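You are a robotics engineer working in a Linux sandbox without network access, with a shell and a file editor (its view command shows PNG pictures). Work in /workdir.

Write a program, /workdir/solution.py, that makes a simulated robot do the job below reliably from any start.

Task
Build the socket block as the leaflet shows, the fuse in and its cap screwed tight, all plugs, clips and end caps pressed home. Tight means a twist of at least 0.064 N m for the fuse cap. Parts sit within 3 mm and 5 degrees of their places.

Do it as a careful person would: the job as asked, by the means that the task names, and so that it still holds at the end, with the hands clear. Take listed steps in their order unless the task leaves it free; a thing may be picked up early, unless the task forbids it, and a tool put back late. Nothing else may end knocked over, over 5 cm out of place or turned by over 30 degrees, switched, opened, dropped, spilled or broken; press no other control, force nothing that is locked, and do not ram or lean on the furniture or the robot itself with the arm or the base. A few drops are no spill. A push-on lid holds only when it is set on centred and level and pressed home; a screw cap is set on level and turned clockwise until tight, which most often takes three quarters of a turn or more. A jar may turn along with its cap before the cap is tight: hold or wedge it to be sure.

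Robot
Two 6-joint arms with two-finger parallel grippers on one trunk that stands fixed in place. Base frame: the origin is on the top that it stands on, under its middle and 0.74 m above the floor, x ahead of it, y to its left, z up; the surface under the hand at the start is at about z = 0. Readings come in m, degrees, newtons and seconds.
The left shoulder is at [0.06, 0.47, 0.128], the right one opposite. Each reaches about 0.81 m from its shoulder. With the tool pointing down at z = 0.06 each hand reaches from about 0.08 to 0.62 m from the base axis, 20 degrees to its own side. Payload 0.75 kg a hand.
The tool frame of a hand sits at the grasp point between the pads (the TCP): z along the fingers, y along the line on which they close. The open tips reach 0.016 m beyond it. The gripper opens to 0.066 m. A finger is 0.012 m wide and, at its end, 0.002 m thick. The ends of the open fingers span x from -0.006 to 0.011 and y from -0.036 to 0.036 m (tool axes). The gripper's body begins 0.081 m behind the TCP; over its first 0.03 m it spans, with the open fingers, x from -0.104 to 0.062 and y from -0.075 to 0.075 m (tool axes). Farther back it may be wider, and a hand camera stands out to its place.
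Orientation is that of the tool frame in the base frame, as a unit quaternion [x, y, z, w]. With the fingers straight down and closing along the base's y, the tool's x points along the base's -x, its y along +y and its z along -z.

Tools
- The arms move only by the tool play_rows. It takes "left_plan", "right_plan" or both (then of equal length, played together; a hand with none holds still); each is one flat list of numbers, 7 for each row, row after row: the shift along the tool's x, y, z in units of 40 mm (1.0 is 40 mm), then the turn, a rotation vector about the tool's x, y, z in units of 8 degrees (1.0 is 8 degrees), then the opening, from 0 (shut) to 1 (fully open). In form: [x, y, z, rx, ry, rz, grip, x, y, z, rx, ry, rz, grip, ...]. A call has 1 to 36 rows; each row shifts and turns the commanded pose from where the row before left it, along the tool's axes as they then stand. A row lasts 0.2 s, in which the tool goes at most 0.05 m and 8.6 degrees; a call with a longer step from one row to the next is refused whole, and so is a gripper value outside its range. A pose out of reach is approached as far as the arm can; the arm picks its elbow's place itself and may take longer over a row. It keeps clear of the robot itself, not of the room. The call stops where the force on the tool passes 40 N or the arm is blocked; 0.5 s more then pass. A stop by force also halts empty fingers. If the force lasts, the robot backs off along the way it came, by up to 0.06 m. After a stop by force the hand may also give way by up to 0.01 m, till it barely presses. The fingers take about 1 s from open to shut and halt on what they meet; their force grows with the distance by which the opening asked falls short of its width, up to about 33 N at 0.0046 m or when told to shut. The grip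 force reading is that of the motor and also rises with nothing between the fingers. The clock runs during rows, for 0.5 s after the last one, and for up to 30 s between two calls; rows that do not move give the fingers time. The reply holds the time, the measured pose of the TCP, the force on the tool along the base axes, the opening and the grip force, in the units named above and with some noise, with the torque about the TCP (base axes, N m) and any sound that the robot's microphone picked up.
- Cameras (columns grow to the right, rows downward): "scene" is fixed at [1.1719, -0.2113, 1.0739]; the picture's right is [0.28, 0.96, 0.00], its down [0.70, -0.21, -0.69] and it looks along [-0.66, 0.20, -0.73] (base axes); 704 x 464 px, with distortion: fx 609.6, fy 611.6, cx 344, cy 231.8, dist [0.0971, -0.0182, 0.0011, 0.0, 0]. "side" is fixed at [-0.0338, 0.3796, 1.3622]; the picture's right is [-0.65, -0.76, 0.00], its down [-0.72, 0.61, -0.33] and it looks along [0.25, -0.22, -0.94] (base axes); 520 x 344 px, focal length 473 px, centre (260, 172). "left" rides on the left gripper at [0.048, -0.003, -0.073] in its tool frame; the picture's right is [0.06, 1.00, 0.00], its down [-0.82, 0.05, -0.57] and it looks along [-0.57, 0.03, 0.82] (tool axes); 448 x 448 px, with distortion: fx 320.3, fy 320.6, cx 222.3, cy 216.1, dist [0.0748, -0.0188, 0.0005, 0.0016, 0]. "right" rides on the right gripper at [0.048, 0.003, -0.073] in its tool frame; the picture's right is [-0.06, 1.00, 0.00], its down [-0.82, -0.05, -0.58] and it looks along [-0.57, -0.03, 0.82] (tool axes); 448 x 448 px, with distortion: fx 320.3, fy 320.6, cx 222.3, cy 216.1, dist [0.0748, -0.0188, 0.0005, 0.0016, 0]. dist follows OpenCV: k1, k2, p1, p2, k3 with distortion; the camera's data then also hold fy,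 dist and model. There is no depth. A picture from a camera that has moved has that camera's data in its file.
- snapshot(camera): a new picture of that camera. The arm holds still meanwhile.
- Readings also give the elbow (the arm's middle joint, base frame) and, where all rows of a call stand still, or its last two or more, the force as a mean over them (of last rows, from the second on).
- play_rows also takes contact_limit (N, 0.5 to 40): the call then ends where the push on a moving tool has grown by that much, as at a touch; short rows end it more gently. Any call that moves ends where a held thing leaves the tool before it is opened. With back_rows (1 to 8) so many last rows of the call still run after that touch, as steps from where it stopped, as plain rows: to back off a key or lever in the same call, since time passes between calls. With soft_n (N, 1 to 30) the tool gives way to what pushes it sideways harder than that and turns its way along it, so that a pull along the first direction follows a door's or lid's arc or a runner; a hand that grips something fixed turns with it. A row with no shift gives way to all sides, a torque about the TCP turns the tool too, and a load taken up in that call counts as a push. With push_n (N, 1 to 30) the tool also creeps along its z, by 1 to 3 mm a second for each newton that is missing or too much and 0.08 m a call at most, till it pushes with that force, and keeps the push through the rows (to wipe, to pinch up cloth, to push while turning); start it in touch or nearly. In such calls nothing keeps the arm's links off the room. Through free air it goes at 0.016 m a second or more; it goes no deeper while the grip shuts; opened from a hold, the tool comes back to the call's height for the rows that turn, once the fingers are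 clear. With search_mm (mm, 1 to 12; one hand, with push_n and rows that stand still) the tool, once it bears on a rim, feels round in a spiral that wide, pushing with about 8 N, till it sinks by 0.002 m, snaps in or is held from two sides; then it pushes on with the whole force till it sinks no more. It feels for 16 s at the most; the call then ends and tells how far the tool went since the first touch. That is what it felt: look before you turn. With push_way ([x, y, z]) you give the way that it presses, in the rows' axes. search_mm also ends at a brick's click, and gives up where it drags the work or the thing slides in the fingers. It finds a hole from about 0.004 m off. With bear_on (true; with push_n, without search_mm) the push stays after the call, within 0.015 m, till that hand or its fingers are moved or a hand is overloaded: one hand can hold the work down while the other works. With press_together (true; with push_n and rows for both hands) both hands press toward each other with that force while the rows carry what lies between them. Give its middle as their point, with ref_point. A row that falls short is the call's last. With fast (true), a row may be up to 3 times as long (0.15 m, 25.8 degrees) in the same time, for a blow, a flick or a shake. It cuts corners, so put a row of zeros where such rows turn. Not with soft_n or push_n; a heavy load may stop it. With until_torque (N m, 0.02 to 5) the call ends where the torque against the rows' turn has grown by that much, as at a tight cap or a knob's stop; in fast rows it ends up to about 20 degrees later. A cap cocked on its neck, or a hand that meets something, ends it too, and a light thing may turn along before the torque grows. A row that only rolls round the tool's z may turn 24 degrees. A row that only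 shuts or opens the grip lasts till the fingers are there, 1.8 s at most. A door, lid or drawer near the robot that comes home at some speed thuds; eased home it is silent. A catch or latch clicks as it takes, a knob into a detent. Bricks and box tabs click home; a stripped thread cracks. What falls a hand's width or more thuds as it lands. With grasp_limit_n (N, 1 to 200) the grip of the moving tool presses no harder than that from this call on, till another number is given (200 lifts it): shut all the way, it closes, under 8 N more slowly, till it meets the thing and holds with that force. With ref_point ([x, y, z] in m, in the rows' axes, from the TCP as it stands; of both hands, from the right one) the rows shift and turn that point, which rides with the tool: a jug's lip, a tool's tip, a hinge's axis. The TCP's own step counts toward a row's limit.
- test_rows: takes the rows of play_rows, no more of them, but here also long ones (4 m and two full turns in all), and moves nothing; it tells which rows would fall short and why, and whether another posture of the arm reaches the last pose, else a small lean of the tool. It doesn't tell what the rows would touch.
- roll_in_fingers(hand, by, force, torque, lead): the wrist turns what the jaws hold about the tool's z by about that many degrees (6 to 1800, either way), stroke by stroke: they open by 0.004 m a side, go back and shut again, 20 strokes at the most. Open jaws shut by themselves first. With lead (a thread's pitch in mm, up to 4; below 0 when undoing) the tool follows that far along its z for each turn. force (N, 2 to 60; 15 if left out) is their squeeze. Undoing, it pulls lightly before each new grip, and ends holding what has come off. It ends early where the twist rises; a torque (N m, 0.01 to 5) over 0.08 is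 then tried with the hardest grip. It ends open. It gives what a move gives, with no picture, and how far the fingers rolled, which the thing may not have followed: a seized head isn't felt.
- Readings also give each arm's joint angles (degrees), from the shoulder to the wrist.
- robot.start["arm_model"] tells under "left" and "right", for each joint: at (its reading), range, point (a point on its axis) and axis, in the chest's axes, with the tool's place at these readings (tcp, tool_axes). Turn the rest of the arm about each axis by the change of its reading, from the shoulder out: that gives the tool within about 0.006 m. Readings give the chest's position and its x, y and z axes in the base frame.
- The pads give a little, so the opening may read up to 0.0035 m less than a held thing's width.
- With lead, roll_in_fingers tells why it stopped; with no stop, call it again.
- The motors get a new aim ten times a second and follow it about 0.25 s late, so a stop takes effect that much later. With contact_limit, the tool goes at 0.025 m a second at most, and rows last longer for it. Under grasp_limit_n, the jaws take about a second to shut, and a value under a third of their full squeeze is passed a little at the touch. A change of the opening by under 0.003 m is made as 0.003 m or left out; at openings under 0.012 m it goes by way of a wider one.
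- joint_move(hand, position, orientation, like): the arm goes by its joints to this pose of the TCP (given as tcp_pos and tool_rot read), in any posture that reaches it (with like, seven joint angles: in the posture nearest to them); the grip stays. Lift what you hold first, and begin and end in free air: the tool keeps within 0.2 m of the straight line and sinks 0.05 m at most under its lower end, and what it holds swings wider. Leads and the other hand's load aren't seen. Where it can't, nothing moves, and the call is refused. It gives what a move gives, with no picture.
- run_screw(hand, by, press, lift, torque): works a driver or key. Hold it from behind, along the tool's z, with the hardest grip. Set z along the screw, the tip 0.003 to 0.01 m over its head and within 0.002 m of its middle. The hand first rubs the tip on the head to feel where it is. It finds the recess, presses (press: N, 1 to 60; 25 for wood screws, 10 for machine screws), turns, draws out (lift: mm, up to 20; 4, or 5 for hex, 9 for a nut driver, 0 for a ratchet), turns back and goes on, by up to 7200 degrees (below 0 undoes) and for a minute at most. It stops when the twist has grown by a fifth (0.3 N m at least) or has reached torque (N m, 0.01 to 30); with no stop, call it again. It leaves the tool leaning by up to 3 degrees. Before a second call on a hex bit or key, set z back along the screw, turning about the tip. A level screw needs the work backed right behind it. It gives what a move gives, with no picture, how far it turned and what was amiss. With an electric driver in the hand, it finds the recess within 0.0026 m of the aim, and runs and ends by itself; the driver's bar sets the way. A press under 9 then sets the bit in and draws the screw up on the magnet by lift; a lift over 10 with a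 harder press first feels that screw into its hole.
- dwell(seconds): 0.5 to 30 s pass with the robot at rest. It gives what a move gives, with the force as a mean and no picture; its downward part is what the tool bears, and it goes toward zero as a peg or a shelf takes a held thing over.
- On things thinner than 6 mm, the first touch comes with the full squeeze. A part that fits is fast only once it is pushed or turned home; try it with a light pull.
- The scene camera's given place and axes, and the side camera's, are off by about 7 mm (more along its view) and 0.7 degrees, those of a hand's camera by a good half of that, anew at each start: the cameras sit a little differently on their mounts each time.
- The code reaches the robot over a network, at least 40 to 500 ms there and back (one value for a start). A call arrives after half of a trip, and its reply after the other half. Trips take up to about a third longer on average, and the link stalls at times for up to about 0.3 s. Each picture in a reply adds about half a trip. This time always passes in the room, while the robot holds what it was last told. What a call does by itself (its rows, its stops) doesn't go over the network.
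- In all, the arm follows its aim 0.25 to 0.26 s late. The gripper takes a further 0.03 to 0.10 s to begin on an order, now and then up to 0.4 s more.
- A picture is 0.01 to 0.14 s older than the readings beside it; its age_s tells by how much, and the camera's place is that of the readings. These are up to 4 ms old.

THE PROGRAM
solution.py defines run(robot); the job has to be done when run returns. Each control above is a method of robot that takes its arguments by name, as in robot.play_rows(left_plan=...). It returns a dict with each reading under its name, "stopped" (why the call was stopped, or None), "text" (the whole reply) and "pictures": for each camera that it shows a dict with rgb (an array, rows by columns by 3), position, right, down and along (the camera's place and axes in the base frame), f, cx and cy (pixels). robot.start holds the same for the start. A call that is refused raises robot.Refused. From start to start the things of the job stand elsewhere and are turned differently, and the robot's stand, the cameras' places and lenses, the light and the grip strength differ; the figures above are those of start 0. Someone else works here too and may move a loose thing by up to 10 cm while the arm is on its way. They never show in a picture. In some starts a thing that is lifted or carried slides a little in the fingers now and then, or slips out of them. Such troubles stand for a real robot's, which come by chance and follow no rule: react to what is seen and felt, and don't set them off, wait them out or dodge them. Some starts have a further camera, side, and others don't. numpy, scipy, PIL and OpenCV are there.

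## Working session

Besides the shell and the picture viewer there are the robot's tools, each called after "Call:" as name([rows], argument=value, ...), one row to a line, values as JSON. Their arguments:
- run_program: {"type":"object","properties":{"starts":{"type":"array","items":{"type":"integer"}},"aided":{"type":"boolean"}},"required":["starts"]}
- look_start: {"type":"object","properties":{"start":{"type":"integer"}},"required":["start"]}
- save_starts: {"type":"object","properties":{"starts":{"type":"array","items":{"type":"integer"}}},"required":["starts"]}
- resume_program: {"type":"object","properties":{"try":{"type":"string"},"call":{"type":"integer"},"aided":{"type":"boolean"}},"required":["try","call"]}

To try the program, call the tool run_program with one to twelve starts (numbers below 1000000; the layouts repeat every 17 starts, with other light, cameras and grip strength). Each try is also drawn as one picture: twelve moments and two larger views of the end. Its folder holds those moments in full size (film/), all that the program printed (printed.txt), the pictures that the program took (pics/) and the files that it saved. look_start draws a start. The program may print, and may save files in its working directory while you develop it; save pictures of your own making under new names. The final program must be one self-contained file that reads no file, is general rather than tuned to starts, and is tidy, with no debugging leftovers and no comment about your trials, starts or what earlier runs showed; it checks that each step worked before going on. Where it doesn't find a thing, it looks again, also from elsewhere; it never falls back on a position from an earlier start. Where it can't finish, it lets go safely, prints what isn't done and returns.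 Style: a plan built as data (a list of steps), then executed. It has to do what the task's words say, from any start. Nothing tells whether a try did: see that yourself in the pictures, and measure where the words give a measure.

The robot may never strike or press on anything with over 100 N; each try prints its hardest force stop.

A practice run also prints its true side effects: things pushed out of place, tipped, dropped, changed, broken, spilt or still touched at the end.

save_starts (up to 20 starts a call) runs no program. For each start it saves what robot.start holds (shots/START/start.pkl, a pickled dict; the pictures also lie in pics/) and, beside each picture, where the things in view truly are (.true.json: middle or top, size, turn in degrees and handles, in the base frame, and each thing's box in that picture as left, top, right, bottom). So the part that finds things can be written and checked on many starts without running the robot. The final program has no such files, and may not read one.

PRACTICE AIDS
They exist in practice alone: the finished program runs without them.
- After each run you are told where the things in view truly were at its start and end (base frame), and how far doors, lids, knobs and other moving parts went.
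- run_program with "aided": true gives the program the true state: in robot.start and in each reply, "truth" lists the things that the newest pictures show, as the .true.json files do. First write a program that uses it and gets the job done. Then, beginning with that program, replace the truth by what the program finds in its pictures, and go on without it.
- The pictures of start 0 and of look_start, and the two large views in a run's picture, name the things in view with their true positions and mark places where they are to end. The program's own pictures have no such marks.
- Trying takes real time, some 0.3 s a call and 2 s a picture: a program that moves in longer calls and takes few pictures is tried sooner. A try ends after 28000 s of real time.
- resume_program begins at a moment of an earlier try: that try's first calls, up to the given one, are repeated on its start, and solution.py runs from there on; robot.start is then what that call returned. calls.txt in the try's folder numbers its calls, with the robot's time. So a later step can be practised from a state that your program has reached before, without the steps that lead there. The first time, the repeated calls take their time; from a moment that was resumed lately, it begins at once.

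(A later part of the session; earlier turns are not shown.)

View /workdir/tmp/m0.png

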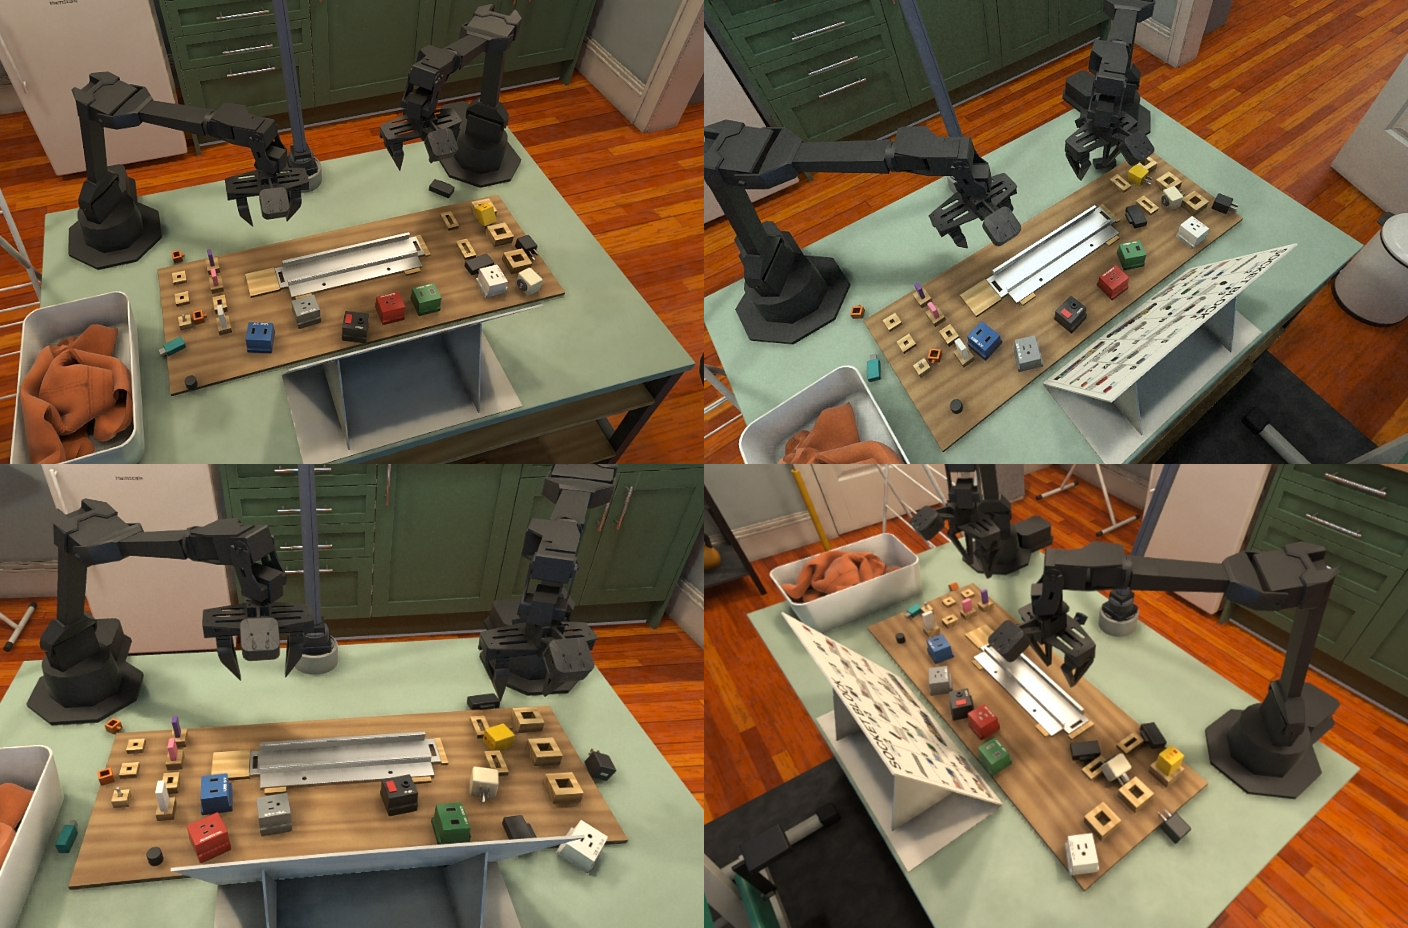

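```bash
cd /workdir; sed -n 150,300p tmp/all.txt
```

```text
  plug timer             [0.391, 0.466, 0.029] [0.042, 0.04, 0.058] yaw 103.0 tilt 180 [0.0, 0.058] 
  red outlet module      [0.47, 0.025, 0.03] [0.05, 0.05, 0.04] yaw -90.0 tilt 0 [0.01, 0.05] 
  switch module          [0.47, -0.055, 0.033] [0.05, 0.05, 0.045] yaw -90.0 tilt 0 [0.01, 0.055] 
  white outlet module    [0.338, 0.393, 0.03] [0.05, 0.05, 0.04] yaw 86.0 tilt 0 [0.01, 0.05] 
--- start 9
  charger module         [0.467, -0.229, 0.03] [0.05, 0.05, 0.04] yaw -153.0 tilt 0 [0.01, 0.05] 
  cord clip              [0.188, -0.354, 0.011] [0.018, 0.022, 0.027] yaw -160.0 tilt 90 [0.0, 0.022] 
  cord clip              [0.305, -0.396, 0.015] [0.018, 0.022, 0.027] yaw -80.0 tilt 122 [0.0, 0.03] 
  data module            [0.425, 0.175, 0.03] [0.05, 0.05, 0.04] yaw 144.0 tilt 0 [0.01, 0.05] 
  end cap                [0.241, 0.331, 0.022] [0.018, 0.058, 0.039] yaw 94.0 tilt 98 [0.01, 0.033] 
  end cap                [0.428, 0.269, 0.019] [0.018, 0.058, 0.039] yaw -174.0 tilt 90 [0.01, 0.028] 
  fuse                   [0.375, -0.34, 0.028] [0.006, 0.006, 0.032] yaw -90.0 tilt 0 [0.012, 0.044] 
  fuse cap               [0.471, -0.309, 0.02] [0.021, 0.021, 0.019] yaw -66.0 tilt 0 [0.01, 0.029] 
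  grey outlet module     [0.47, -0.085, 0.03] [0.05, 0.05, 0.04] yaw -90.0 tilt 0 [0.01, 0.05] 
  memory stick           [0.24, -0.265, 0.042] [0.018, 0.009, 0.049] yaw 0.0 tilt 0 [0.017, 0.066] 
  outlet tester          [0.15, 0.3, 0.016] [0.036, 0.032, 0.062] yaw -91.0 tilt 90 [0.0, 0.032] 
  phone charger          [0.527, 0.382, 0.025] [0.032, 0.03, 0.058] yaw -150.0 tilt 90 [0.01, 0.04] 
  plug timer             [0.382, 0.348, 0.03] [0.042, 0.04, 0.058] yaw -3.0 tilt 90 [0.01, 0.05] 
  red outlet module      [0.47, 0.075, 0.03] [0.05, 0.05, 0.04] yaw -90.0 tilt 0 [0.01, 0.05] 
  switch module          [0.45, 0.002, 0.033] [0.05, 0.05, 0.045] yaw -151.0 tilt 0 [0.01, 0.055] 
  white outlet module    [0.448, 0.47, 0.027] [0.05, 0.05, 0.04] yaw 145.0 tilt 13 [0.0, 0.054] 
--- start 10
  charger module         [0.464, -0.225, 0.03] [0.05, 0.05, 0.04] yaw 157.0 tilt 0 [0.01, 0.05] 
  cord clip              [0.174, -0.285, 0.009] [0.018, 0.022, 0.027] yaw -113.0 tilt 90 [0.0, 0.018] 
  cord clip              [0.321, -0.374, 0.019] [0.018, 0.022, 0.027] yaw -75.0 tilt 90 [0.01, 0.028] 
  data module            [0.47, 0.155, 0.03] [0.05, 0.05, 0.04] yaw -90.0 tilt 0 [0.01, 0.05] 
  end cap                [0.26, 0.3, 0.033] [0.018, 0.058, 0.039] yaw -90.0 tilt 0 [0.013, 0.052] 
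  end cap                [0.352, 0.258, 0.019] [0.018, 0.058, 0.039] yaw 72.0 tilt 90 [0.01, 0.028] 
  fuse                   [0.375, -0.34, 0.028] [0.006, 0.006, 0.032] yaw -90.0 tilt 0 [0.012, 0.044] 
  fuse cap               [0.446, -0.295, 0.02] [0.021, 0.021, 0.019] yaw 92.0 tilt 0 [0.01, 0.029] 
  grey outlet module     [0.488, -0.095, 0.03] [0.05, 0.05, 0.04] yaw 172.0 tilt 0 [0.01, 0.05] 
  memory stick           [0.24, -0.265, 0.042] [0.018, 0.009, 0.049] yaw 0.0 tilt 0 [0.017, 0.066] 
  outlet tester          [0.173, 0.308, 0.016] [0.036, 0.032, 0.062] yaw 93.0 tilt 90 [0.0, 0.032] 
  phone charger          [0.325, 0.484, 0.015] [0.032, 0.03, 0.058] yaw -75.0 tilt 90 [0.0, 0.03] 
  plug timer             [0.434, 0.28, 0.03] [0.042, 0.04, 0.058] yaw 75.0 tilt 90 [0.01, 0.05] 
  red outlet module      [0.47, 0.075, 0.03] [0.05, 0.05, 0.04] yaw -90.0 tilt 0 [0.01, 0.05] 
  switch module          [0.45, -0.018, 0.033] [0.05, 0.05, 0.045] yaw 139.0 tilt 0 [0.01, 0.055] 
  white outlet module    [0.395, 0.466, 0.028] [0.05, 0.05, 0.04] yaw 45.0 tilt 15 [0.0, 0.056] 
--- start 11
  charger module         [0.493, -0.17, 0.03] [0.05, 0.05, 0.04] yaw -93.0 tilt 0 [0.01, 0.05] 
  cord clip              [0.242, -0.397, 0.009] [0.018, 0.022, 0.027] yaw 164.0 tilt 90 [0.0, 0.018] 
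  cord clip              [0.333, -0.378, 0.019] [0.018, 0.022, 0.027] yaw -121.0 tilt 90 [0.01, 0.028] 
  data module            [0.47, 0.155, 0.03] [0.05, 0.05, 0.04] yaw -90.0 tilt 0 [0.01, 0.05] 
  end cap                [0.248, 0.343, 0.019] [0.018, 0.058, 0.039] yaw 94.0 tilt 90 [0.01, 0.028] 
  end cap                [0.355, 0.3, 0.033] [0.018, 0.058, 0.039] yaw -90.0 tilt 0 [0.013, 0.052] 
  fuse                   [0.375, -0.34, 0.028] [0.006, 0.006, 0.032] yaw -90.0 tilt 0 [0.012, 0.044] 
  fuse cap               [0.492, -0.237, 0.02] [0.021, 0.021, 0.019] yaw -80.0 tilt 0 [0.01, 0.029] 
  grey outlet module     [0.443, -0.083, 0.03] [0.05, 0.05, 0.04] yaw -40.0 tilt 0 [0.01, 0.05] 
  memory stick           [0.24, -0.265, 0.042] [0.018, 0.009, 0.049] yaw 0.0 tilt 0 [0.017, 0.066] 
  outlet tester          [0.178, 0.36, 0.016] [0.036, 0.032, 0.062] yaw 10.0 tilt 90 [0.0, 0.032] 
  phone charger          [0.468, 0.406, 0.025] [0.032, 0.03, 0.058] yaw -169.0 tilt 90 [0.01, 0.04] 
  plug timer             [0.393, 0.426, 0.031] [0.042, 0.04, 0.058] yaw -168.0 tilt 93 [0.01, 0.053] 
  red outlet module      [0.419, 0.065, 0.03] [0.05, 0.05, 0.04] yaw -90.0 tilt 0 [0.01, 0.05] 
  switch module          [0.396, -0.2, 0.033] [0.05, 0.05, 0.045] yaw -1.0 tilt 0 [0.01, 0.055] 
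  white outlet module    [0.469, 0.256, 0.03] [0.05, 0.05, 0.04] yaw 90.0 tilt 0 [0.01, 0.05] 
--- start 12
  charger module         [0.41, -0.206, 0.03] [0.05, 0.05, 0.04] yaw -50.0 tilt 0 [0.01, 0.05] 
  cord clip              [0.23, -0.394, 0.012] [0.018, 0.022, 0.027] yaw -90.0 tilt 102 [0.0, 0.023] 
  cord clip              [0.404, -0.312, 0.019] [0.018, 0.022, 0.027] yaw 129.0 tilt 90 [0.01, 0.028] 
  data module            [0.428, 0.202, 0.03] [0.05, 0.05, 0.04] yaw 173.0 tilt 0 [0.01, 0.05] 
  end cap                [0.284, 0.332, 0.022] [0.018, 0.058, 0.039] yaw 75.0 tilt 98 [0.01, 0.033] 
  end cap                [0.524, 0.29, 0.019] [0.018, 0.058, 0.039] yaw 2.0 tilt 90 [0.01, 0.028] 
  fuse                   [0.375, -0.34, 0.028] [0.006, 0.006, 0.032] yaw -90.0 tilt 0 [0.012, 0.044] 
  fuse cap               [0.551, -0.275, 0.01] [0.021, 0.021, 0.019] yaw -99.0 tilt 90 [-0.005, 0.025] 
  grey outlet module     [0.422, -0.07, 0.03] [0.05, 0.05, 0.04] yaw 164.0 tilt 0 [0.01, 0.05] 
  memory stick           [0.24, -0.265, 0.042] [0.018, 0.009, 0.049] yaw 0.0 tilt 0 [0.017, 0.066] 
  outlet tester          [0.188, 0.373, 0.019] [0.036, 0.032, 0.062] yaw -86.0 tilt 95 [0.0, 0.038] 
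  phone charger          [0.417, 0.488, 0.017] [0.032, 0.03, 0.058] yaw 11.0 tilt 75 [-0.005, 0.039] 
  plug timer             [0.343, 0.447, 0.03] [0.042, 0.04, 0.058] yaw 157.0 tilt 90 [0.01, 0.05] 
  red outlet module      [0.47, 0.075, 0.03] [0.05, 0.05, 0.04] yaw -90.0 tilt 0 [0.01, 0.05] 
  switch module          [0.491, 0.004, 0.033] [0.05, 0.05, 0.045] yaw 96.0 tilt 0 [0.01, 0.055] 
  white outlet module    [0.411, 0.33, 0.03] [0.05, 0.05, 0.04] yaw -118.0 tilt 0 [0.01, 0.05] 
--- start 13
  charger module         [0.429, -0.119, 0.03] [0.05, 0.05, 0.04] yaw 22.0 tilt 0 [0.01, 0.05] 
  cord clip              [0.278, -0.349, 0.009] [0.018, 0.022, 0.027] yaw -86.0 tilt 90 [0.0, 0.018] 
  cord clip              [0.346, -0.274, 0.019] [0.018, 0.022, 0.027] yaw 56.0 tilt 90 [0.01, 0.028] 
  data module            [0.47, 0.205, 0.03] [0.05, 0.05, 0.04] yaw -90.0 tilt 0 [0.01, 0.05] 
  end cap                [0.218, 0.342, 0.021] [0.018, 0.058, 0.039] yaw -180.0 tilt 100 [0.009, 0.034] 
  end cap                [0.386, 0.303, 0.019] [0.018, 0.058, 0.039] yaw -105.0 tilt 90 [0.01, 0.028] 
  fuse                   [0.375, -0.29, 0.028] [0.006, 0.006, 0.032] yaw -90.0 tilt 0 [0.012, 0.044] 
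  fuse cap               [0.474, -0.207, 0.02] [0.021, 0.021, 0.019] yaw 66.0 tilt 0 [0.01, 0.029] 
  grey outlet module     [0.497, -0.031, 0.03] [0.05, 0.05, 0.04] yaw 13.0 tilt 0 [0.01, 0.05] 
  memory stick           [0.24, -0.215, 0.042] [0.018, 0.009, 0.049] yaw 0.0 tilt 0 [0.017, 0.066] 
  outlet tester          [0.214, 0.408, 0.026] [0.036, 0.032, 0.062] yaw -10.0 tilt 90 [0.01, 0.042] 
  phone charger          [0.505, 0.393, 0.025] [0.032, 0.03, 0.058] yaw -166.0 tilt 90 [0.01, 0.04] 
  plug timer             [0.376, 0.392, 0.032] [0.042, 0.04, 0.058] yaw 7.0 tilt 70 [0.003, 0.061] 
  red outlet module      [0.47, 0.125, 0.03] [0.05, 0.05, 0.04] yaw -90.0 tilt 0 [0.01, 0.05] 
  switch module          [0.45, 0.049, 0.033] [0.05, 0.05, 0.045] yaw 20.0 tilt 0 [0.01, 0.055] 
  white outlet module    [0.496, 0.31, 0.03] [0.05, 0.05, 0.04] yaw -85.0 tilt 0 [0.01, 0.05] 
--- start 14
  charger module         [0.47, -0.165, 0.03] [0.05, 0.05, 0.04] yaw -90.0 tilt 0 [0.01, 0.05] 
  cord clip              [0.19, -0.25, 0.009] [0.018, 0.022, 0.027] yaw -8.0 tilt 90 [0.0, 0.018] 
  cord clip              [0.339, -0.298, 0.019] [0.018, 0.022, 0.027] yaw -88.0 tilt 90 [0.01, 0.028] 
  data module            [0.47, 0.155, 0.03] [0.05, 0.05, 0.04] yaw -90.0 tilt 0 [0.01, 0.05] 
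  end cap                [0.225, 0.347, 0.019] [0.018, 0.058, 0.039] yaw -161.0 tilt 90 [0.01, 0.028] 
  end cap                [0.458, 0.233, 0.019] [0.018, 0.058, 0.039] yaw -136.0 tilt 90 [0.01, 0.028] 
  fuse                   [0.375, -0.34, 0.028] [0.006, 0.006, 0.032] yaw -90.0 tilt 0 [0.012, 0.044] 
  fuse cap               [0.501, -0.273, 0.02] [0.021, 0.021, 0.019] yaw -167.0 tilt 0 [0.01, 0.029] 
  grey outlet module     [0.45, -0.078, 0.03] [0.05, 0.05, 0.04] yaw -143.0 tilt 0 [0.01, 0.05] 
  memory stick           [0.24, -0.265, 0.042] [0.018, 0.009, 0.049] yaw 0.0 tilt 0 [0.017, 0.066] 
  outlet tester          [0.142, 0.304, 0.016] [0.036, 0.032, 0.062] yaw 145.0 tilt 90 [0.0, 0.032] 
  phone charger          [0.321, 0.478, 0.018] [0.032, 0.03, 0.058] yaw 10.0 tilt 72 [-0.006, 0.042] 
  plug timer             [0.424, 0.334, 0.03] [0.042, 0.04, 0.058] yaw -147.0 tilt 90 [0.01, 0.05] 
  red outlet module      [0.47, 0.075, 0.03] [0.05, 0.05, 0.04] yaw -90.0 tilt 0 [0.01, 0.05] 
  switch module          [0.47, -0.005, 0.033] [0.05, 0.05, 0.045] yaw -90.0 tilt 0 [0.01, 0.055] 
  white outlet module    [0.494, 0.32, 0.03] [0.05, 0.05, 0.04] yaw -15.0 tilt 0 [0.01, 0.05] 
--- start 15
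  charger module         [0.454, -0.099, 0.03] [0.05, 0.05, 0.04] yaw 66.0 tilt 0 [0.01, 0.05] 
  cord clip              [0.272, -0.365, 0.019] [0.018, 0.022, 0.027] yaw 177.0 tilt 90 [0.01, 0.028] 
  cord clip              [0.435, -0.33, 0.019] [0.018, 0.022, 0.027] yaw -87.0 tilt 90 [0.01, 0.028] 
  data module            [0.465, 0.17, 0.03] [0.05, 0.05, 0.04] yaw 129.0 tilt 0 [0.01, 0.05] 
  end cap                [0.214, 0.323, 0.019] [0.018, 0.058, 0.039] yaw -144.0 tilt 90 [0.01, 0.028] 
  end cap                [0.333, 0.247, 0.019] [0.018, 0.058, 0.039] yaw 68.0 tilt 90 [0.01, 0.028] 
  fuse                   [0.375, -0.34, 0.028] [0.006, 0.006, 0.032] yaw -90.0 tilt 0 [0.012, 0.044] 
  fuse cap               [0.508, -0.258, 0.02] [0.021, 0.021, 0.019] yaw 114.0 tilt 0 [0.01, 0.029] 
  grey outlet module     [0.393, -0.181, 0.03] [0.05, 0.05, 0.04] yaw -174.0 tilt 0 [0.01, 0.05] 
  memory stick           [0.24, -0.265, 0.042] [0.018, 0.009, 0.049] yaw 0.0 tilt 0 [0.017, 0.066] 
  outlet tester          [0.255, 0.39, 0.044] [0.036, 0.032, 0.062] yaw 0.0 tilt 0 [0.013, 0.075] 
  phone charger          [0.347, 0.347, 0.025] [0.032, 0.03, 0.058] yaw 102.0 tilt 90 [0.01, 0.04] 
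  plug timer             [0.478, 0.421, 0.03] [0.042, 0.04, 0.058] yaw 114.0 tilt 90 [0.01, 0.05] 
  red outlet module      [0.47, 0.075, 0.03] [0.05, 0.05, 0.04] yaw -90.0 tilt 0 [0.01, 0.05] 
  switch module          [0.47, -0.005, 0.033] [0.05, 0.05, 0.045] yaw -90.0 tilt 0 [0.01, 0.055] 
  white outlet module    [0.462, 0.266, 0.03] [0.05, 0.05, 0.04] yaw 111.0 tilt 0 [0.01, 0.05] 
--- start 16
  card reader            [0.295, -0.265, 0.039] [0.024, 0.01, 0.043] yaw 0.0 tilt 0 [0.017, 0.06] 
  charger module         [0.472, -0.207, 0.03] [0.05, 0.05, 0.04] yaw -70.0 tilt 0 [0.01, 0.05] 
  cord clip              [0.171, -0.267, 0.009] [0.018, 0.022, 0.027] yaw 117.0 tilt 90 [0.0, 0.018] 
  cord clip              [0.317, -0.368, 0.019] [0.018, 0.022, 0.027] yaw -13.0 tilt 90 [0.01, 0.028] 
  data module            [0.421, 0.155, 0.03] [0.05, 0.05, 0.04] yaw 24.0 tilt 0 [0.01, 0.05] 
  end cap                [0.165, 0.303, 0.009] [0.018, 0.058, 0.039] yaw 16.0 tilt 90 [0.0, 0.018] 
  end cap                [0.532, 0.303, 0.017] [0.018, 0.058, 0.039] yaw 0.0 tilt 81 [-0.001, 0.036] 
  fuse cap               [0.555, -0.261, 0.011] [0.021, 0.021, 0.019] yaw 92.0 tilt 90 [-0.004, 0.025] 
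  grey outlet module     [0.47, -0.085, 0.03] [0.05, 0.05, 0.04] yaw -90.0 tilt 0 [0.01, 0.05] 
  memory stick           [0.24, -0.265, 0.042] [0.018, 0.009, 0.049] yaw 0.0 tilt 0 [0.017, 0.066] 
  outlet tester          [0.252, 0.346, 0.026] [0.036, 0.032, 0.062] yaw -91.0 tilt 90 [0.01, 0.042] 
  phone charger          [0.428, 0.326, 0.025] [0.032, 0.03, 0.058] yaw -55.0 tilt 90 [0.01, 0.04] 
  plug timer             [0.383, 0.393, 0.042] [0.042, 0.04, 0.058] yaw 91.0 tilt 0 [0.013, 0.071] 
  red outlet module      [0.499, 0.187, 0.03] [0.05, 0.05, 0.04] yaw 4.0 tilt 0 [0.01, 0.05] 
  switch module          [0.47, -0.005, 0.033] [0.05, 0.05, 0.045] yaw -90.0 tilt 0 [0.01, 0.055] 
  white outlet module    [0.43, 0.474, 0.026] [0.05, 0.05, 0.04] yaw 157.0 tilt 12 [0.0, 0.053] 
```

View /workdir/tmp/m1.png

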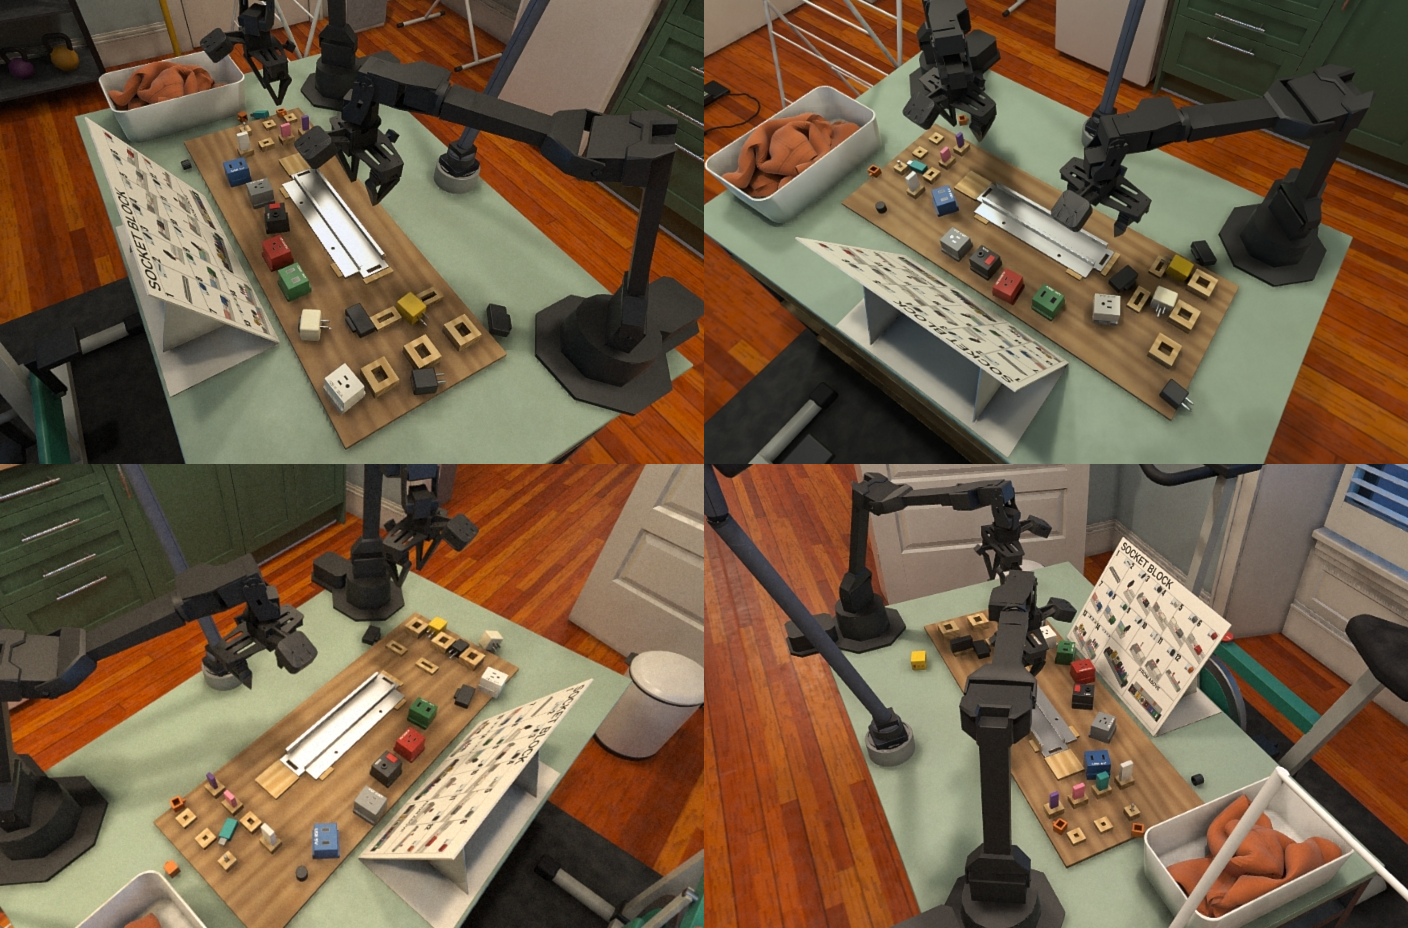

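```bash
cd /workdir; cat > solution.py <<'EOF'
import numpy as np, time, pickle
from scipy.spatial.transform import Rotation as Rot
import cv2
DOWN=np.array([[-1,0,0],[0,1,0],[0,0,-1.]])
def rows(p0,R0,p1,R1,g,step=0.04,ang=8):
    rv=Rot.from_matrix(R0.T@R1).as_rotvec()
    n=int(max(1,np.ceil(np.linalg.norm(p1-p0)/step),np.ceil(np.degrees(np.linalg.norm(rv))/ang)))
    out=[];R=R0.copy()
    for i in range(n):
        d=R.T@(p1-p0)/n
        out+=list(d/0.04)+list(np.degrees(rv)/n/8)+[g]
        R=R@Rot.from_rotvec(rv/n).as_matrix()
    return [float(x) for x in out]
def run(robot):
    st=robot.start
    print([a for a in dir(robot) if not a.startswith('__')])
    cmd={h:(np.array(st[h+'_tcp_pos']),Rot.from_quat(st[h+'_tool_rot']).as_matrix()) for h in('left','right')}
    def go(h,p,R,g=1):
        t=time.time()
        r=robot.play_rows(**{h+'_plan':rows(*cmd[h],np.array(p),R,g)})
        cmd[h]=(np.array(p),R)
        print('GO',h,p,'real',time.time()-t, list(r['pictures'].keys()) if 'pictures' in r else None)
        print(r['text'])
        return r
    go('left',[0.25,0.35,0.25],DOWN)
    Rt=Rot.from_euler('y',-22,degrees=True).as_matrix()@DOWN
    go('right',[0.35,0.0,0.26],Rt)
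    k=0
    for p in ([0.42,0.0,0.24],[0.50,0.12,0.2],[0.5,0,0.2],[0.5,-0.12,0.2],[0.48,-0.12,0.13],[0.48,0,0.13],[0.48,0.12,0.13]):
        go('right',p,Rt)
        t=time.time()
        r=robot.snapshot(camera='right')
        print('SNAP',time.time()-t,r.keys(),r['text'])
        cv2.imwrite(f'leaf{k}.png',r['pictures']['right']['rgb'][::-1,::-1,::-1]);k+=1
    go('right',[0.35,-0.2,0.26],DOWN)
EOF
```

```text
(no output)
```

Call:
run_program(starts=[0], aided=true)

```text
start 0: the program ran to its end; ended at 14 s after 17 calls; force stops 0; side effects: none; picture: runs/002_start0/film.png
truly, at the start (base frame, m): switch module middle [0.494, -0.008, 0.033], turned 65.0 degrees; white outlet module middle [0.466, 0.309, 0.03], turned -180.0 degrees; grey outlet module middle [0.428, -0.096, 0.03], turned 93.0 degrees; red outlet module middle [0.47, 0.075, 0.03], turned -90.0 degrees; charger module middle [0.463, -0.199, 0.03], turned -109.0 degrees; data module middle [0.47, 0.155, 0.03], turned -90.0 degrees; fuse middle [0.375, -0.34, 0.028], turned -90.0 degrees; end cap middle [0.142, 0.332, 0.009], turned 130.0 degrees; end cap middle [0.411, 0.308, 0.019], turned 10.0 degrees; fuse cap middle [0.518, -0.344, 0.02], turned 7.0 degrees; cord clip middle [0.181, -0.336, 0.009], turned 78.0 degrees; cord clip middle [0.371, -0.309, 0.019], turned 72.0 degrees; outlet tester middle [0.297, 0.376, 0.037], turned 179.0 degrees; plug timer middle [0.488, 0.391, 0.03], turned 14.0 degrees; phone charger middle [0.402, 0.43, 0.025], turned -86.0 degrees; memory stick middle [0.24, -0.265, 0.042], turned 0.0 degrees
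truly, at the end (base frame, m): switch module middle [0.494, -0.008, 0.033], turned 65.0 degrees; white outlet module middle [0.466, 0.309, 0.03], turned -180.0 degrees; grey outlet module middle [0.428, -0.096, 0.03], turned 93.0 degrees; red outlet module middle [0.47, 0.075, 0.03], turned -90.0 degrees; charger module middle [0.463, -0.199, 0.03], turned -109.0 degrees; data module middle [0.47, 0.155, 0.03], turned -90.0 degrees; fuse middle [0.375, -0.34, 0.028], turned -90.0 degrees; end cap middle [0.142, 0.332, 0.009], turned 130.0 degrees; end cap middle [0.411, 0.308, 0.019], turned 10.0 degrees; fuse cap middle [0.518, -0.344, 0.02], turned 7.0 degrees; cord clip middle [0.181, -0.336, 0.009], turned 78.0 degrees; cord clip middle [0.371, -0.309, 0.019], turned 72.0 degrees; outlet tester middle [0.297, 0.376, 0.037], turned 179.0 degrees; plug timer middle [0.488, 0.391, 0.03], turned 14.0 degrees; phone charger middle [0.402, 0.43, 0.025], turned -86.0 degrees; memory stick middle [0.24, -0.265, 0.042], turned 0.0 degrees
orce: [2.9, -3.3, 1.5]
left_moment: [0.08, 0.03, 0.04]
left_width: 0.0659
left_gripper_force: 0.0
left_joint angles: [31.8, -25.1, 0.0, 110.5, 0.2, 94.8, 31.6]
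left_elbow: [-0.0019, 0.509, 0.4252]
right_tcp_pos: [0.3269, -0.1265, 0.1916]
right_tool_rot: [-0.002, 0.981, 0.004, 0.193]
right_ft_force: [-4.6, -8.1, -4.2]
right_moment: [0.22, 0.02, 0.09]
right_width: 0.0659
right_gripper_force: 0.1
right_joint angles: [60.7, 6.9, 0.0, 91.2, -20.1, 71.4, 65.2]
right_elbow: [0.1061, -0.3869, 0.419]
right joints allow a turn about the tool's z of: [110.0, -240.0]
chest position: [0.0001, -0.0002, 0.128]
chest axes: [[1.0, 0.0, 0.0], [0.0, 1.0, 0.0], [0.0, 0.0, 1.0]]
SNAP 0.29797863960266113 dict_keys(['stopped', 'text', 'taken', 'truth', 'pictures']) taken
GO right [0.48, 0.12, 0.13] real 0.33492279052734375 []
time: 11.2
left_tcp_pos: [0.2509, 0.3508, 0.2492]
left_tool_rot: [0.002, 1.0, -0.001, -0.002]
left_ft_force: [3.2, -3.2, 0.8]
left_moment: [0.08, 0.01, 0.02]
left_width: 0.0659
left_gripper_force: 0.1
left_joint angles: [31.8, -25.1, 0.0, 110.5, 0.2, 94.8, 31.6]
left_elbow: [-0.0019, 0.509, 0.4252]
right_tcp_pos: [0.3282, -0.0067, 0.1909]
right_tool_rot: [-0.002, 0.981, 0.002, 0.193]
right_ft_force: [-4.6, -13.0, -5.3]
right_moment: [0.16, 0.02, 0.04]
right_width: 0.0659
right_gripper_force: 0.0
right_joint angles: [67.4, 30.0, 0.0, 56.6, -20.4, 84.6, 67.4]
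right_elbow: [0.138, -0.284, 0.3579]
right joints allow a turn about the tool's z of: [100.0, -240.0]
chest position: [0.0001, -0.0002, 0.128]
chest axes: [[1.0, 0.0, 0.0], [0.0, 1.0, 0.0], [0.0, 0.0, 1.0]]
SNAP 0.30001306533813477 dict_keys(['stopped', 'text', 'taken', 'truth', 'pictures']) taken
GO right [0.35, -0.2, 0.26] real 0.71767258644104 []
time: 13.9
left_tcp_pos: [0.2509, 0.3509, 0.2493]
left_tool_rot: [0.002, 1.0, -0.001, -0.002]
left_ft_force: [2.9, -1.9, 0.9]
left_moment: [0.07, 0.03, 0.0]
left_width: 0.0659
left_gripper_force: 0.0
left_joint angles: [31.8, -25.2, 0.0, 110.5, 0.2, 94.8, 31.6]
left_elbow: [-0.003, 0.5092, 0.4251]
right_tcp_pos: [0.2007, -0.3198, 0.3187]
right_tool_rot: [-0.002, 1.0, 0.003, 0.004]
right_ft_force: [4.4, 5.4, 5.4]
right_moment: [0.15, -0.18, -0.06]
right_width: 0.0659
right_gripper_force: 0.0
right_joint angles: [46.9, -26.6, 0.0, 98.0, -0.1, 108.0, 46.6]
right_elbow: [0.0051, -0.5289, 0.4232]
right joints allow a turn about the tool's z of: [120.0, -220.0]
chest position: [0.0001, -0.0002, 0.128]
chest axes: [[1.0, 0.0, 0.0], [0.0, 1.0, 0.0], [0.0, 0.0, 1.0]]
```

```bash
cd /workdir; ls runs/002_start0 runs/002_start0/*/; cat runs/002_start0/calls.txt; grep -E "^GO|right_tcp_pos|stop|short|reach|^\[" runs/002_start0/printed.txt
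```

```text
runs/002_start0:
calls.txt
film
film.png
leaf0.png
leaf1.png
leaf2.png
leaf3.png
leaf4.png
leaf5.png
leaf6.png
pics
printed.txt
solution.py

runs/002_start0/film/:
00_0s.png
01_0s.png
02_6s.png
03_6s.png
04_6s.png
05_6s.png
06_14s.png
07_14s.png
08_14s.png
09_14s.png
10_14s.png
11_14s.png

runs/002_start0/pics/:
000_left.json
000_left.png
000_right.json
000_right.png
000_scene.json
000_scene.png
000_side.json
000_side.png
004_right.json
004_right.png
006_right.json
006_right.png
009_right.json
009_right.png
011_right.json
011_right.png
013_right.json
013_right.png
015_right.json
015_right.png
017_right.json
017_right.png
1 1.6 s play_rows
2 3.2 s play_rows
3 4.0 s play_rows
4 4.0 s snapshot
5 4.8 s play_rows
6 4.9 s snapshot
7 6.4 s play_rows
8 6.4 s snapshot
9 7.6 s play_rows
10 7.7 s snapshot
11 8.7 s play_rows
12 8.8 s snapshot
13 10.0 s play_rows
14 10.0 s snapshot
15 11.2 s play_rows
16 11.3 s snapshot
17 13.9 s play_rows
['Refused', '_answer', '_n', 'start']
GO left [0.25, 0.35, 0.25] real 0.508716344833374 []
right_tcp_pos: [0.3277, -0.134, 0.2222]
GO right [0.35, 0.0, 0.26] real 0.4330136775970459 []
right_tcp_pos: [0.3491, -0.0019, 0.2617]
GO right [0.42, 0.0, 0.24] real 0.2154853343963623 []
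right_tcp_pos: [0.3494, -0.0015, 0.2627]
right hand out of reach, approached as far as the arm can: row 1 (row 1: the arm is stretched; short by 0.037 m and 0.0 degrees)
SNAP 0.47638416290283203 dict_keys(['stopped', 'text', 'taken', 'truth', 'pictures']) taken
GO right [0.5, 0.12, 0.2] real 0.23119497299194336 []
right_tcp_pos: [0.3495, -0.0009, 0.2621]
right hand out of reach, approached as far as the arm can: row 1 (row 1: the arm is stretched; short by 0.037 m and 0.0 degrees)
SNAP 0.3110532760620117 dict_keys(['stopped', 'text', 'taken', 'truth', 'pictures']) taken
GO right [0.5, 0, 0.2] real 0.43813657760620117 []
right_tcp_pos: [0.3494, -0.1171, 0.2517]
SNAP 0.5190532207489014 dict_keys(['stopped', 'text', 'taken', 'truth', 'pictures']) taken
GO right [0.5, -0.12, 0.2] real 0.3657865524291992 []
right_tcp_pos: [0.3492, -0.2379, 0.2553]
SNAP 0.33760643005371094 dict_keys(['stopped', 'text', 'taken', 'truth', 'pictures']) taken
GO right [0.48, -0.12, 0.13] real 0.311765193939209 []
right_tcp_pos: [0.3295, -0.2415, 0.1858]
SNAP 0.3140280246734619 dict_keys(['stopped', 'text', 'taken', 'truth', 'pictures']) taken
GO right [0.48, 0, 0.13] real 0.363541841506958 []
right_tcp_pos: [0.3269, -0.1265, 0.1916]
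SNAP 0.29797863960266113 dict_keys(['stopped', 'text', 'taken', 'truth', 'pictures']) taken
GO right [0.48, 0.12, 0.13] real 0.33492279052734375 []
right_tcp_pos: [0.3282, -0.0067, 0.1909]
SNAP 0.30001306533813477 dict_keys(['stopped', 'text', 'taken', 'truth', 'pictures']) taken
GO right [0.35, -0.2, 0.26] real 0.71767258644104 []
right_tcp_pos: [0.2007, -0.3198, 0.3187]
```

```bash
cd /workdir; cat > solution.py <<'EOF'
import numpy as np, time, pickle
from scipy.spatial.transform import Rotation as Rot
import cv2
DOWN=np.array([[-1,0,0],[0,1,0],[0,0,-1.]])
def rows(p0,R0,p1,R1,g,step=0.04,ang=8):
    rv=Rot.from_matrix(R0.T@R1).as_rotvec()
    n=int(max(1,np.ceil(np.linalg.norm(p1-p0)/step),np.ceil(np.degrees(np.linalg.norm(rv))/ang)))
    out=[];R=R0.copy()
    for i in range(n):
        d=R.T@(p1-p0)/n
        out+=list(d/0.04)+list(np.degrees(rv)/n/8)+[g]
        R=R@Rot.from_rotvec(rv/n).as_matrix()
    return [float(x) for x in out]
def frame(yaw,pitch):
    z=np.array([np.cos(np.radians(yaw))*np.cos(np.radians(pitch)),np.sin(np.radians(yaw))*np.cos(np.radians(pitch)),-np.sin(np.radians(pitch))])
    y=np.cross(z,[0,0,1.]);y/=np.linalg.norm(y)
    return np.c_[np.cross(y,z),y,z]
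def run(robot):
    st=robot.start
    cmd={h:(np.array(st[h+'_tcp_pos']),Rot.from_quat(st[h+'_tool_rot']).as_matrix()) for h in('left','right')}
    def upd(h,r):
        cmd[h]=(np.array(r[h+'_tcp_pos']),Rot.from_quat(r[h+'_tool_rot']).as_matrix())
        print('   ',[l for l in r['text'].split('\n') if l.startswith(h+'_tcp') or l.startswith(h+'_joint') or not l.startswith(('left_','right_','chest','time'))])
    def go(h,p,R,g=1):
        print('GO',h,p)
        r=robot.play_rows(**{h+'_plan':rows(*cmd[h],np.array(p),R,g)})
        upd(h,r)
    def jm(h,p,R):
        print('JM',h,p)
        r=robot.joint_move(hand=h,position=list(p),orientation=list(Rot.from_matrix(R).as_quat()))
        upd(h,r)
    k=0
    go('left',[0.25,0.35,0.25],DOWN)
    for h,s,ps in (('right',1,([0.50,0.02,0.2],[0.56,-0.10,0.17],[0.56,0.0,0.17],[0.52,0.0,0.10],[0.52,-0.1,0.10])),('left',-1,([0.56,0.12,0.17],[0.56,0.04,0.17],[0.52,0.04,0.10],[0.52,0.12,0.10]))):
        Rt=frame(20*s,5)
        jm(h,[0.45,-0.1*s,0.25],Rt)
        for p in ps:
            go(h,p,Rt)
            r=robot.snapshot(camera=h)
            cv2.imwrite(f'leaf{k}.png',r['pictures'][h]['rgb'][:,:,::-1]);k+=1
        go(h,[0.45,-0.1*s,0.25],Rt)
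        jm(h,[0.25,-0.35*s,0.25],DOWN)
EOF
```

```text
(no output)
```

Call:
run_program(starts=[0])

```text
start 0: the program ran to its end; ended at 28 s after 25 calls; force stops 1, the hardest at 51 N; side effects: none; picture: runs/003_start0/film.png
truly, at the start (base frame, m): switch module middle [0.494, -0.008, 0.033], turned 65.0 degrees; white outlet module middle [0.466, 0.309, 0.03], turned -180.0 degrees; grey outlet module middle [0.428, -0.096, 0.03], turned 93.0 degrees; red outlet module middle [0.47, 0.075, 0.03], turned -90.0 degrees; charger module middle [0.463, -0.199, 0.03], turned -109.0 degrees; data module middle [0.47, 0.155, 0.03], turned -90.0 degrees; fuse middle [0.375, -0.34, 0.028], turned -90.0 degrees; end cap middle [0.142, 0.332, 0.009], turned 130.0 degrees; end cap middle [0.411, 0.308, 0.019], turned 10.0 degrees; fuse cap middle [0.518, -0.344, 0.02], turned 7.0 degrees; cord clip middle [0.181, -0.336, 0.009], turned 78.0 degrees; cord clip middle [0.371, -0.309, 0.019], turned 72.0 degrees; outlet tester middle [0.297, 0.376, 0.037], turned 179.0 degrees; plug timer middle [0.488, 0.391, 0.03], turned 14.0 degrees; phone charger middle [0.402, 0.43, 0.025], turned -86.0 degrees; memory stick middle [0.24, -0.265, 0.042], turned 0.0 degrees
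truly, at the end (base frame, m): switch module middle [0.494, -0.008, 0.033], turned 64.0 degrees; white outlet module middle [0.466, 0.309, 0.03], turned -180.0 degrees; grey outlet module middle [0.447, -0.138, 0.03], turned 150.0 degrees; red outlet module middle [0.47, 0.076, 0.03], turned -90.0 degrees; charger module middle [0.463, -0.2, 0.03], turned -109.0 degrees; data module middle [0.47, 0.155, 0.03], turned -90.0 degrees; fuse middle [0.374, -0.34, 0.028], turned -90.0 degrees; end cap middle [0.142, 0.332, 0.009], turned 130.0 degrees; end cap middle [0.411, 0.308, 0.019], turned 10.0 degrees; fuse cap middle [0.517, -0.344, 0.02], turned 7.0 degrees; cord clip middle [0.181, -0.336, 0.009], turned 78.0 degrees; cord clip middle [0.37, -0.309, 0.019], turned 72.0 degrees; outlet tester middle [0.297, 0.376, 0.037], turned 180.0 degrees; plug timer middle [0.488, 0.39, 0.03], turned 14.0 degrees; phone charger middle [0.402, 0.43, 0.025], turned -86.0 degrees; memory stick middle [0.239, -0.265, 0.042], turned 0.0 degrees
: [51.8, 37.9, 0.0, 76.8, -119.3, 36.8, -52.4]', "right joints allow a turn about the tool's z of: [220.0, -120.0]"]
GO right [0.52, 0.0, 0.1]
    ['right_tcp_pos: [0.5239, 0.0025, 0.1129]', 'right_joint angles: [55.7, 43.5, 0.0, 83.2, -126.5, 46.6, -40.2]', "right joints allow a turn about the tool's z of: [210.0, -130.0]"]
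GO right [0.52, -0.1, 0.1]
    ['right_tcp_pos: [0.5137, -0.0832, 0.1158]', 'right_joint angles: [49.6, 32.7, 0.0, 105.3, -142.5, 51.3, -18.9]', "right joints allow a turn about the tool's z of: [190.0, -150.0]"]
GO right [0.45, -0.1, 0.25]
    ['right_tcp_pos: [0.4587, -0.1013, 0.2108]', 'right_joint angles: [55.4, 12.5, 0.0, 111.4, -118.0, 42.3, -53.8]', "right joints allow a turn about the tool's z of: [230.0, -120.0]"]
JM right [0.25, -0.35, 0.25]
    ['right_tcp_pos: [0.2518, -0.3491, 0.2432]', 'right_joint angles: [32.3, -24.1, 0.0, 110.9, 0.0, 94.5, 31.8]']
JM left [0.45, 0.1, 0.25]
    ['left_tcp_pos: [0.4509, 0.1017, 0.2468]', 'left_joint angles: [56.0, 8.7, 0.0, 111.2, -118.0, 42.2, -49.9]']
GO left [0.56, 0.12, 0.17]
    ['left_tcp_pos: [0.5578, 0.1186, 0.1658]', 'left_joint angles: [42.1, 26.0, 0.0, 102.5, -143.8, 38.2, -28.2]', "left joints allow a turn about the tool's z of: [140.0, -200.0]"]
GO left [0.56, 0.04, 0.17]
    ['left_tcp_pos: [0.5616, 0.0423, 0.1695]', 'left_joint angles: [48.8, 34.8, 0.0, 86.0, -127.7, 37.5, -43.6]', "left joints allow a turn about the tool's z of: [130.0, -220.0]"]
GO left [0.52, 0.04, 0.1]
    ['left_tcp_pos: [0.5337, 0.0383, 0.1633]', 'left_joint angles: [52.0, 35.7, 0.0, 91.0, -134.1, 49.0, -37.5]', "left joints allow a turn about the tool's z of: [140.0, -200.0]"]
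GO left [0.52, 0.12, 0.1]
    ['left_tcp_pos: [0.5285, 0.0399, 0.1679]', 'left_joint angles: [52.3, 34.6, 0.0, 92.4, -134.6, 49.4, -36.5]', "left joints allow a turn about the tool's z of: [130.0, -210.0]", 'stops so far: 1, the hardest at 51 N', 'stopped in row 2 (left hand): the force on the tool passed its limit at 51 N (the readings are from after the stop); the commanded pose is now the measured one']
GO left [0.45, 0.1, 0.25]
    ['left_tcp_pos: [0.4561, 0.0955, 0.2393]', 'left_joint angles: [55.8, 10.7, 0.0, 110.2, -119.9, 42.5, -49.2]', "left joints allow a turn about the tool's z of: [120.0, -220.0]", 'stops so far: 1, the hardest at 51 N']
JM left [0.25, 0.35, 0.25]
    ['left_tcp_pos: [0.2528, 0.3485, 0.2444]', 'left_joint angles: [32.4, -23.9, 0.0, 110.6, -0.2, 94.6, 32.2]', 'stops so far: 1, the hardest at 51 N']
```

```bash
cd /workdir; python3 -c "
import cv2,numpy as np
ims=[cv2.imread(f'runs/003_start0/leaf{s}.png') for s in range(9)]
cv2.imwrite('tmp/a.png',np.vstack([np.hstack(ims[i:i+3]) for i in (0,3,6)]))
"
```

```text
(no output)
```

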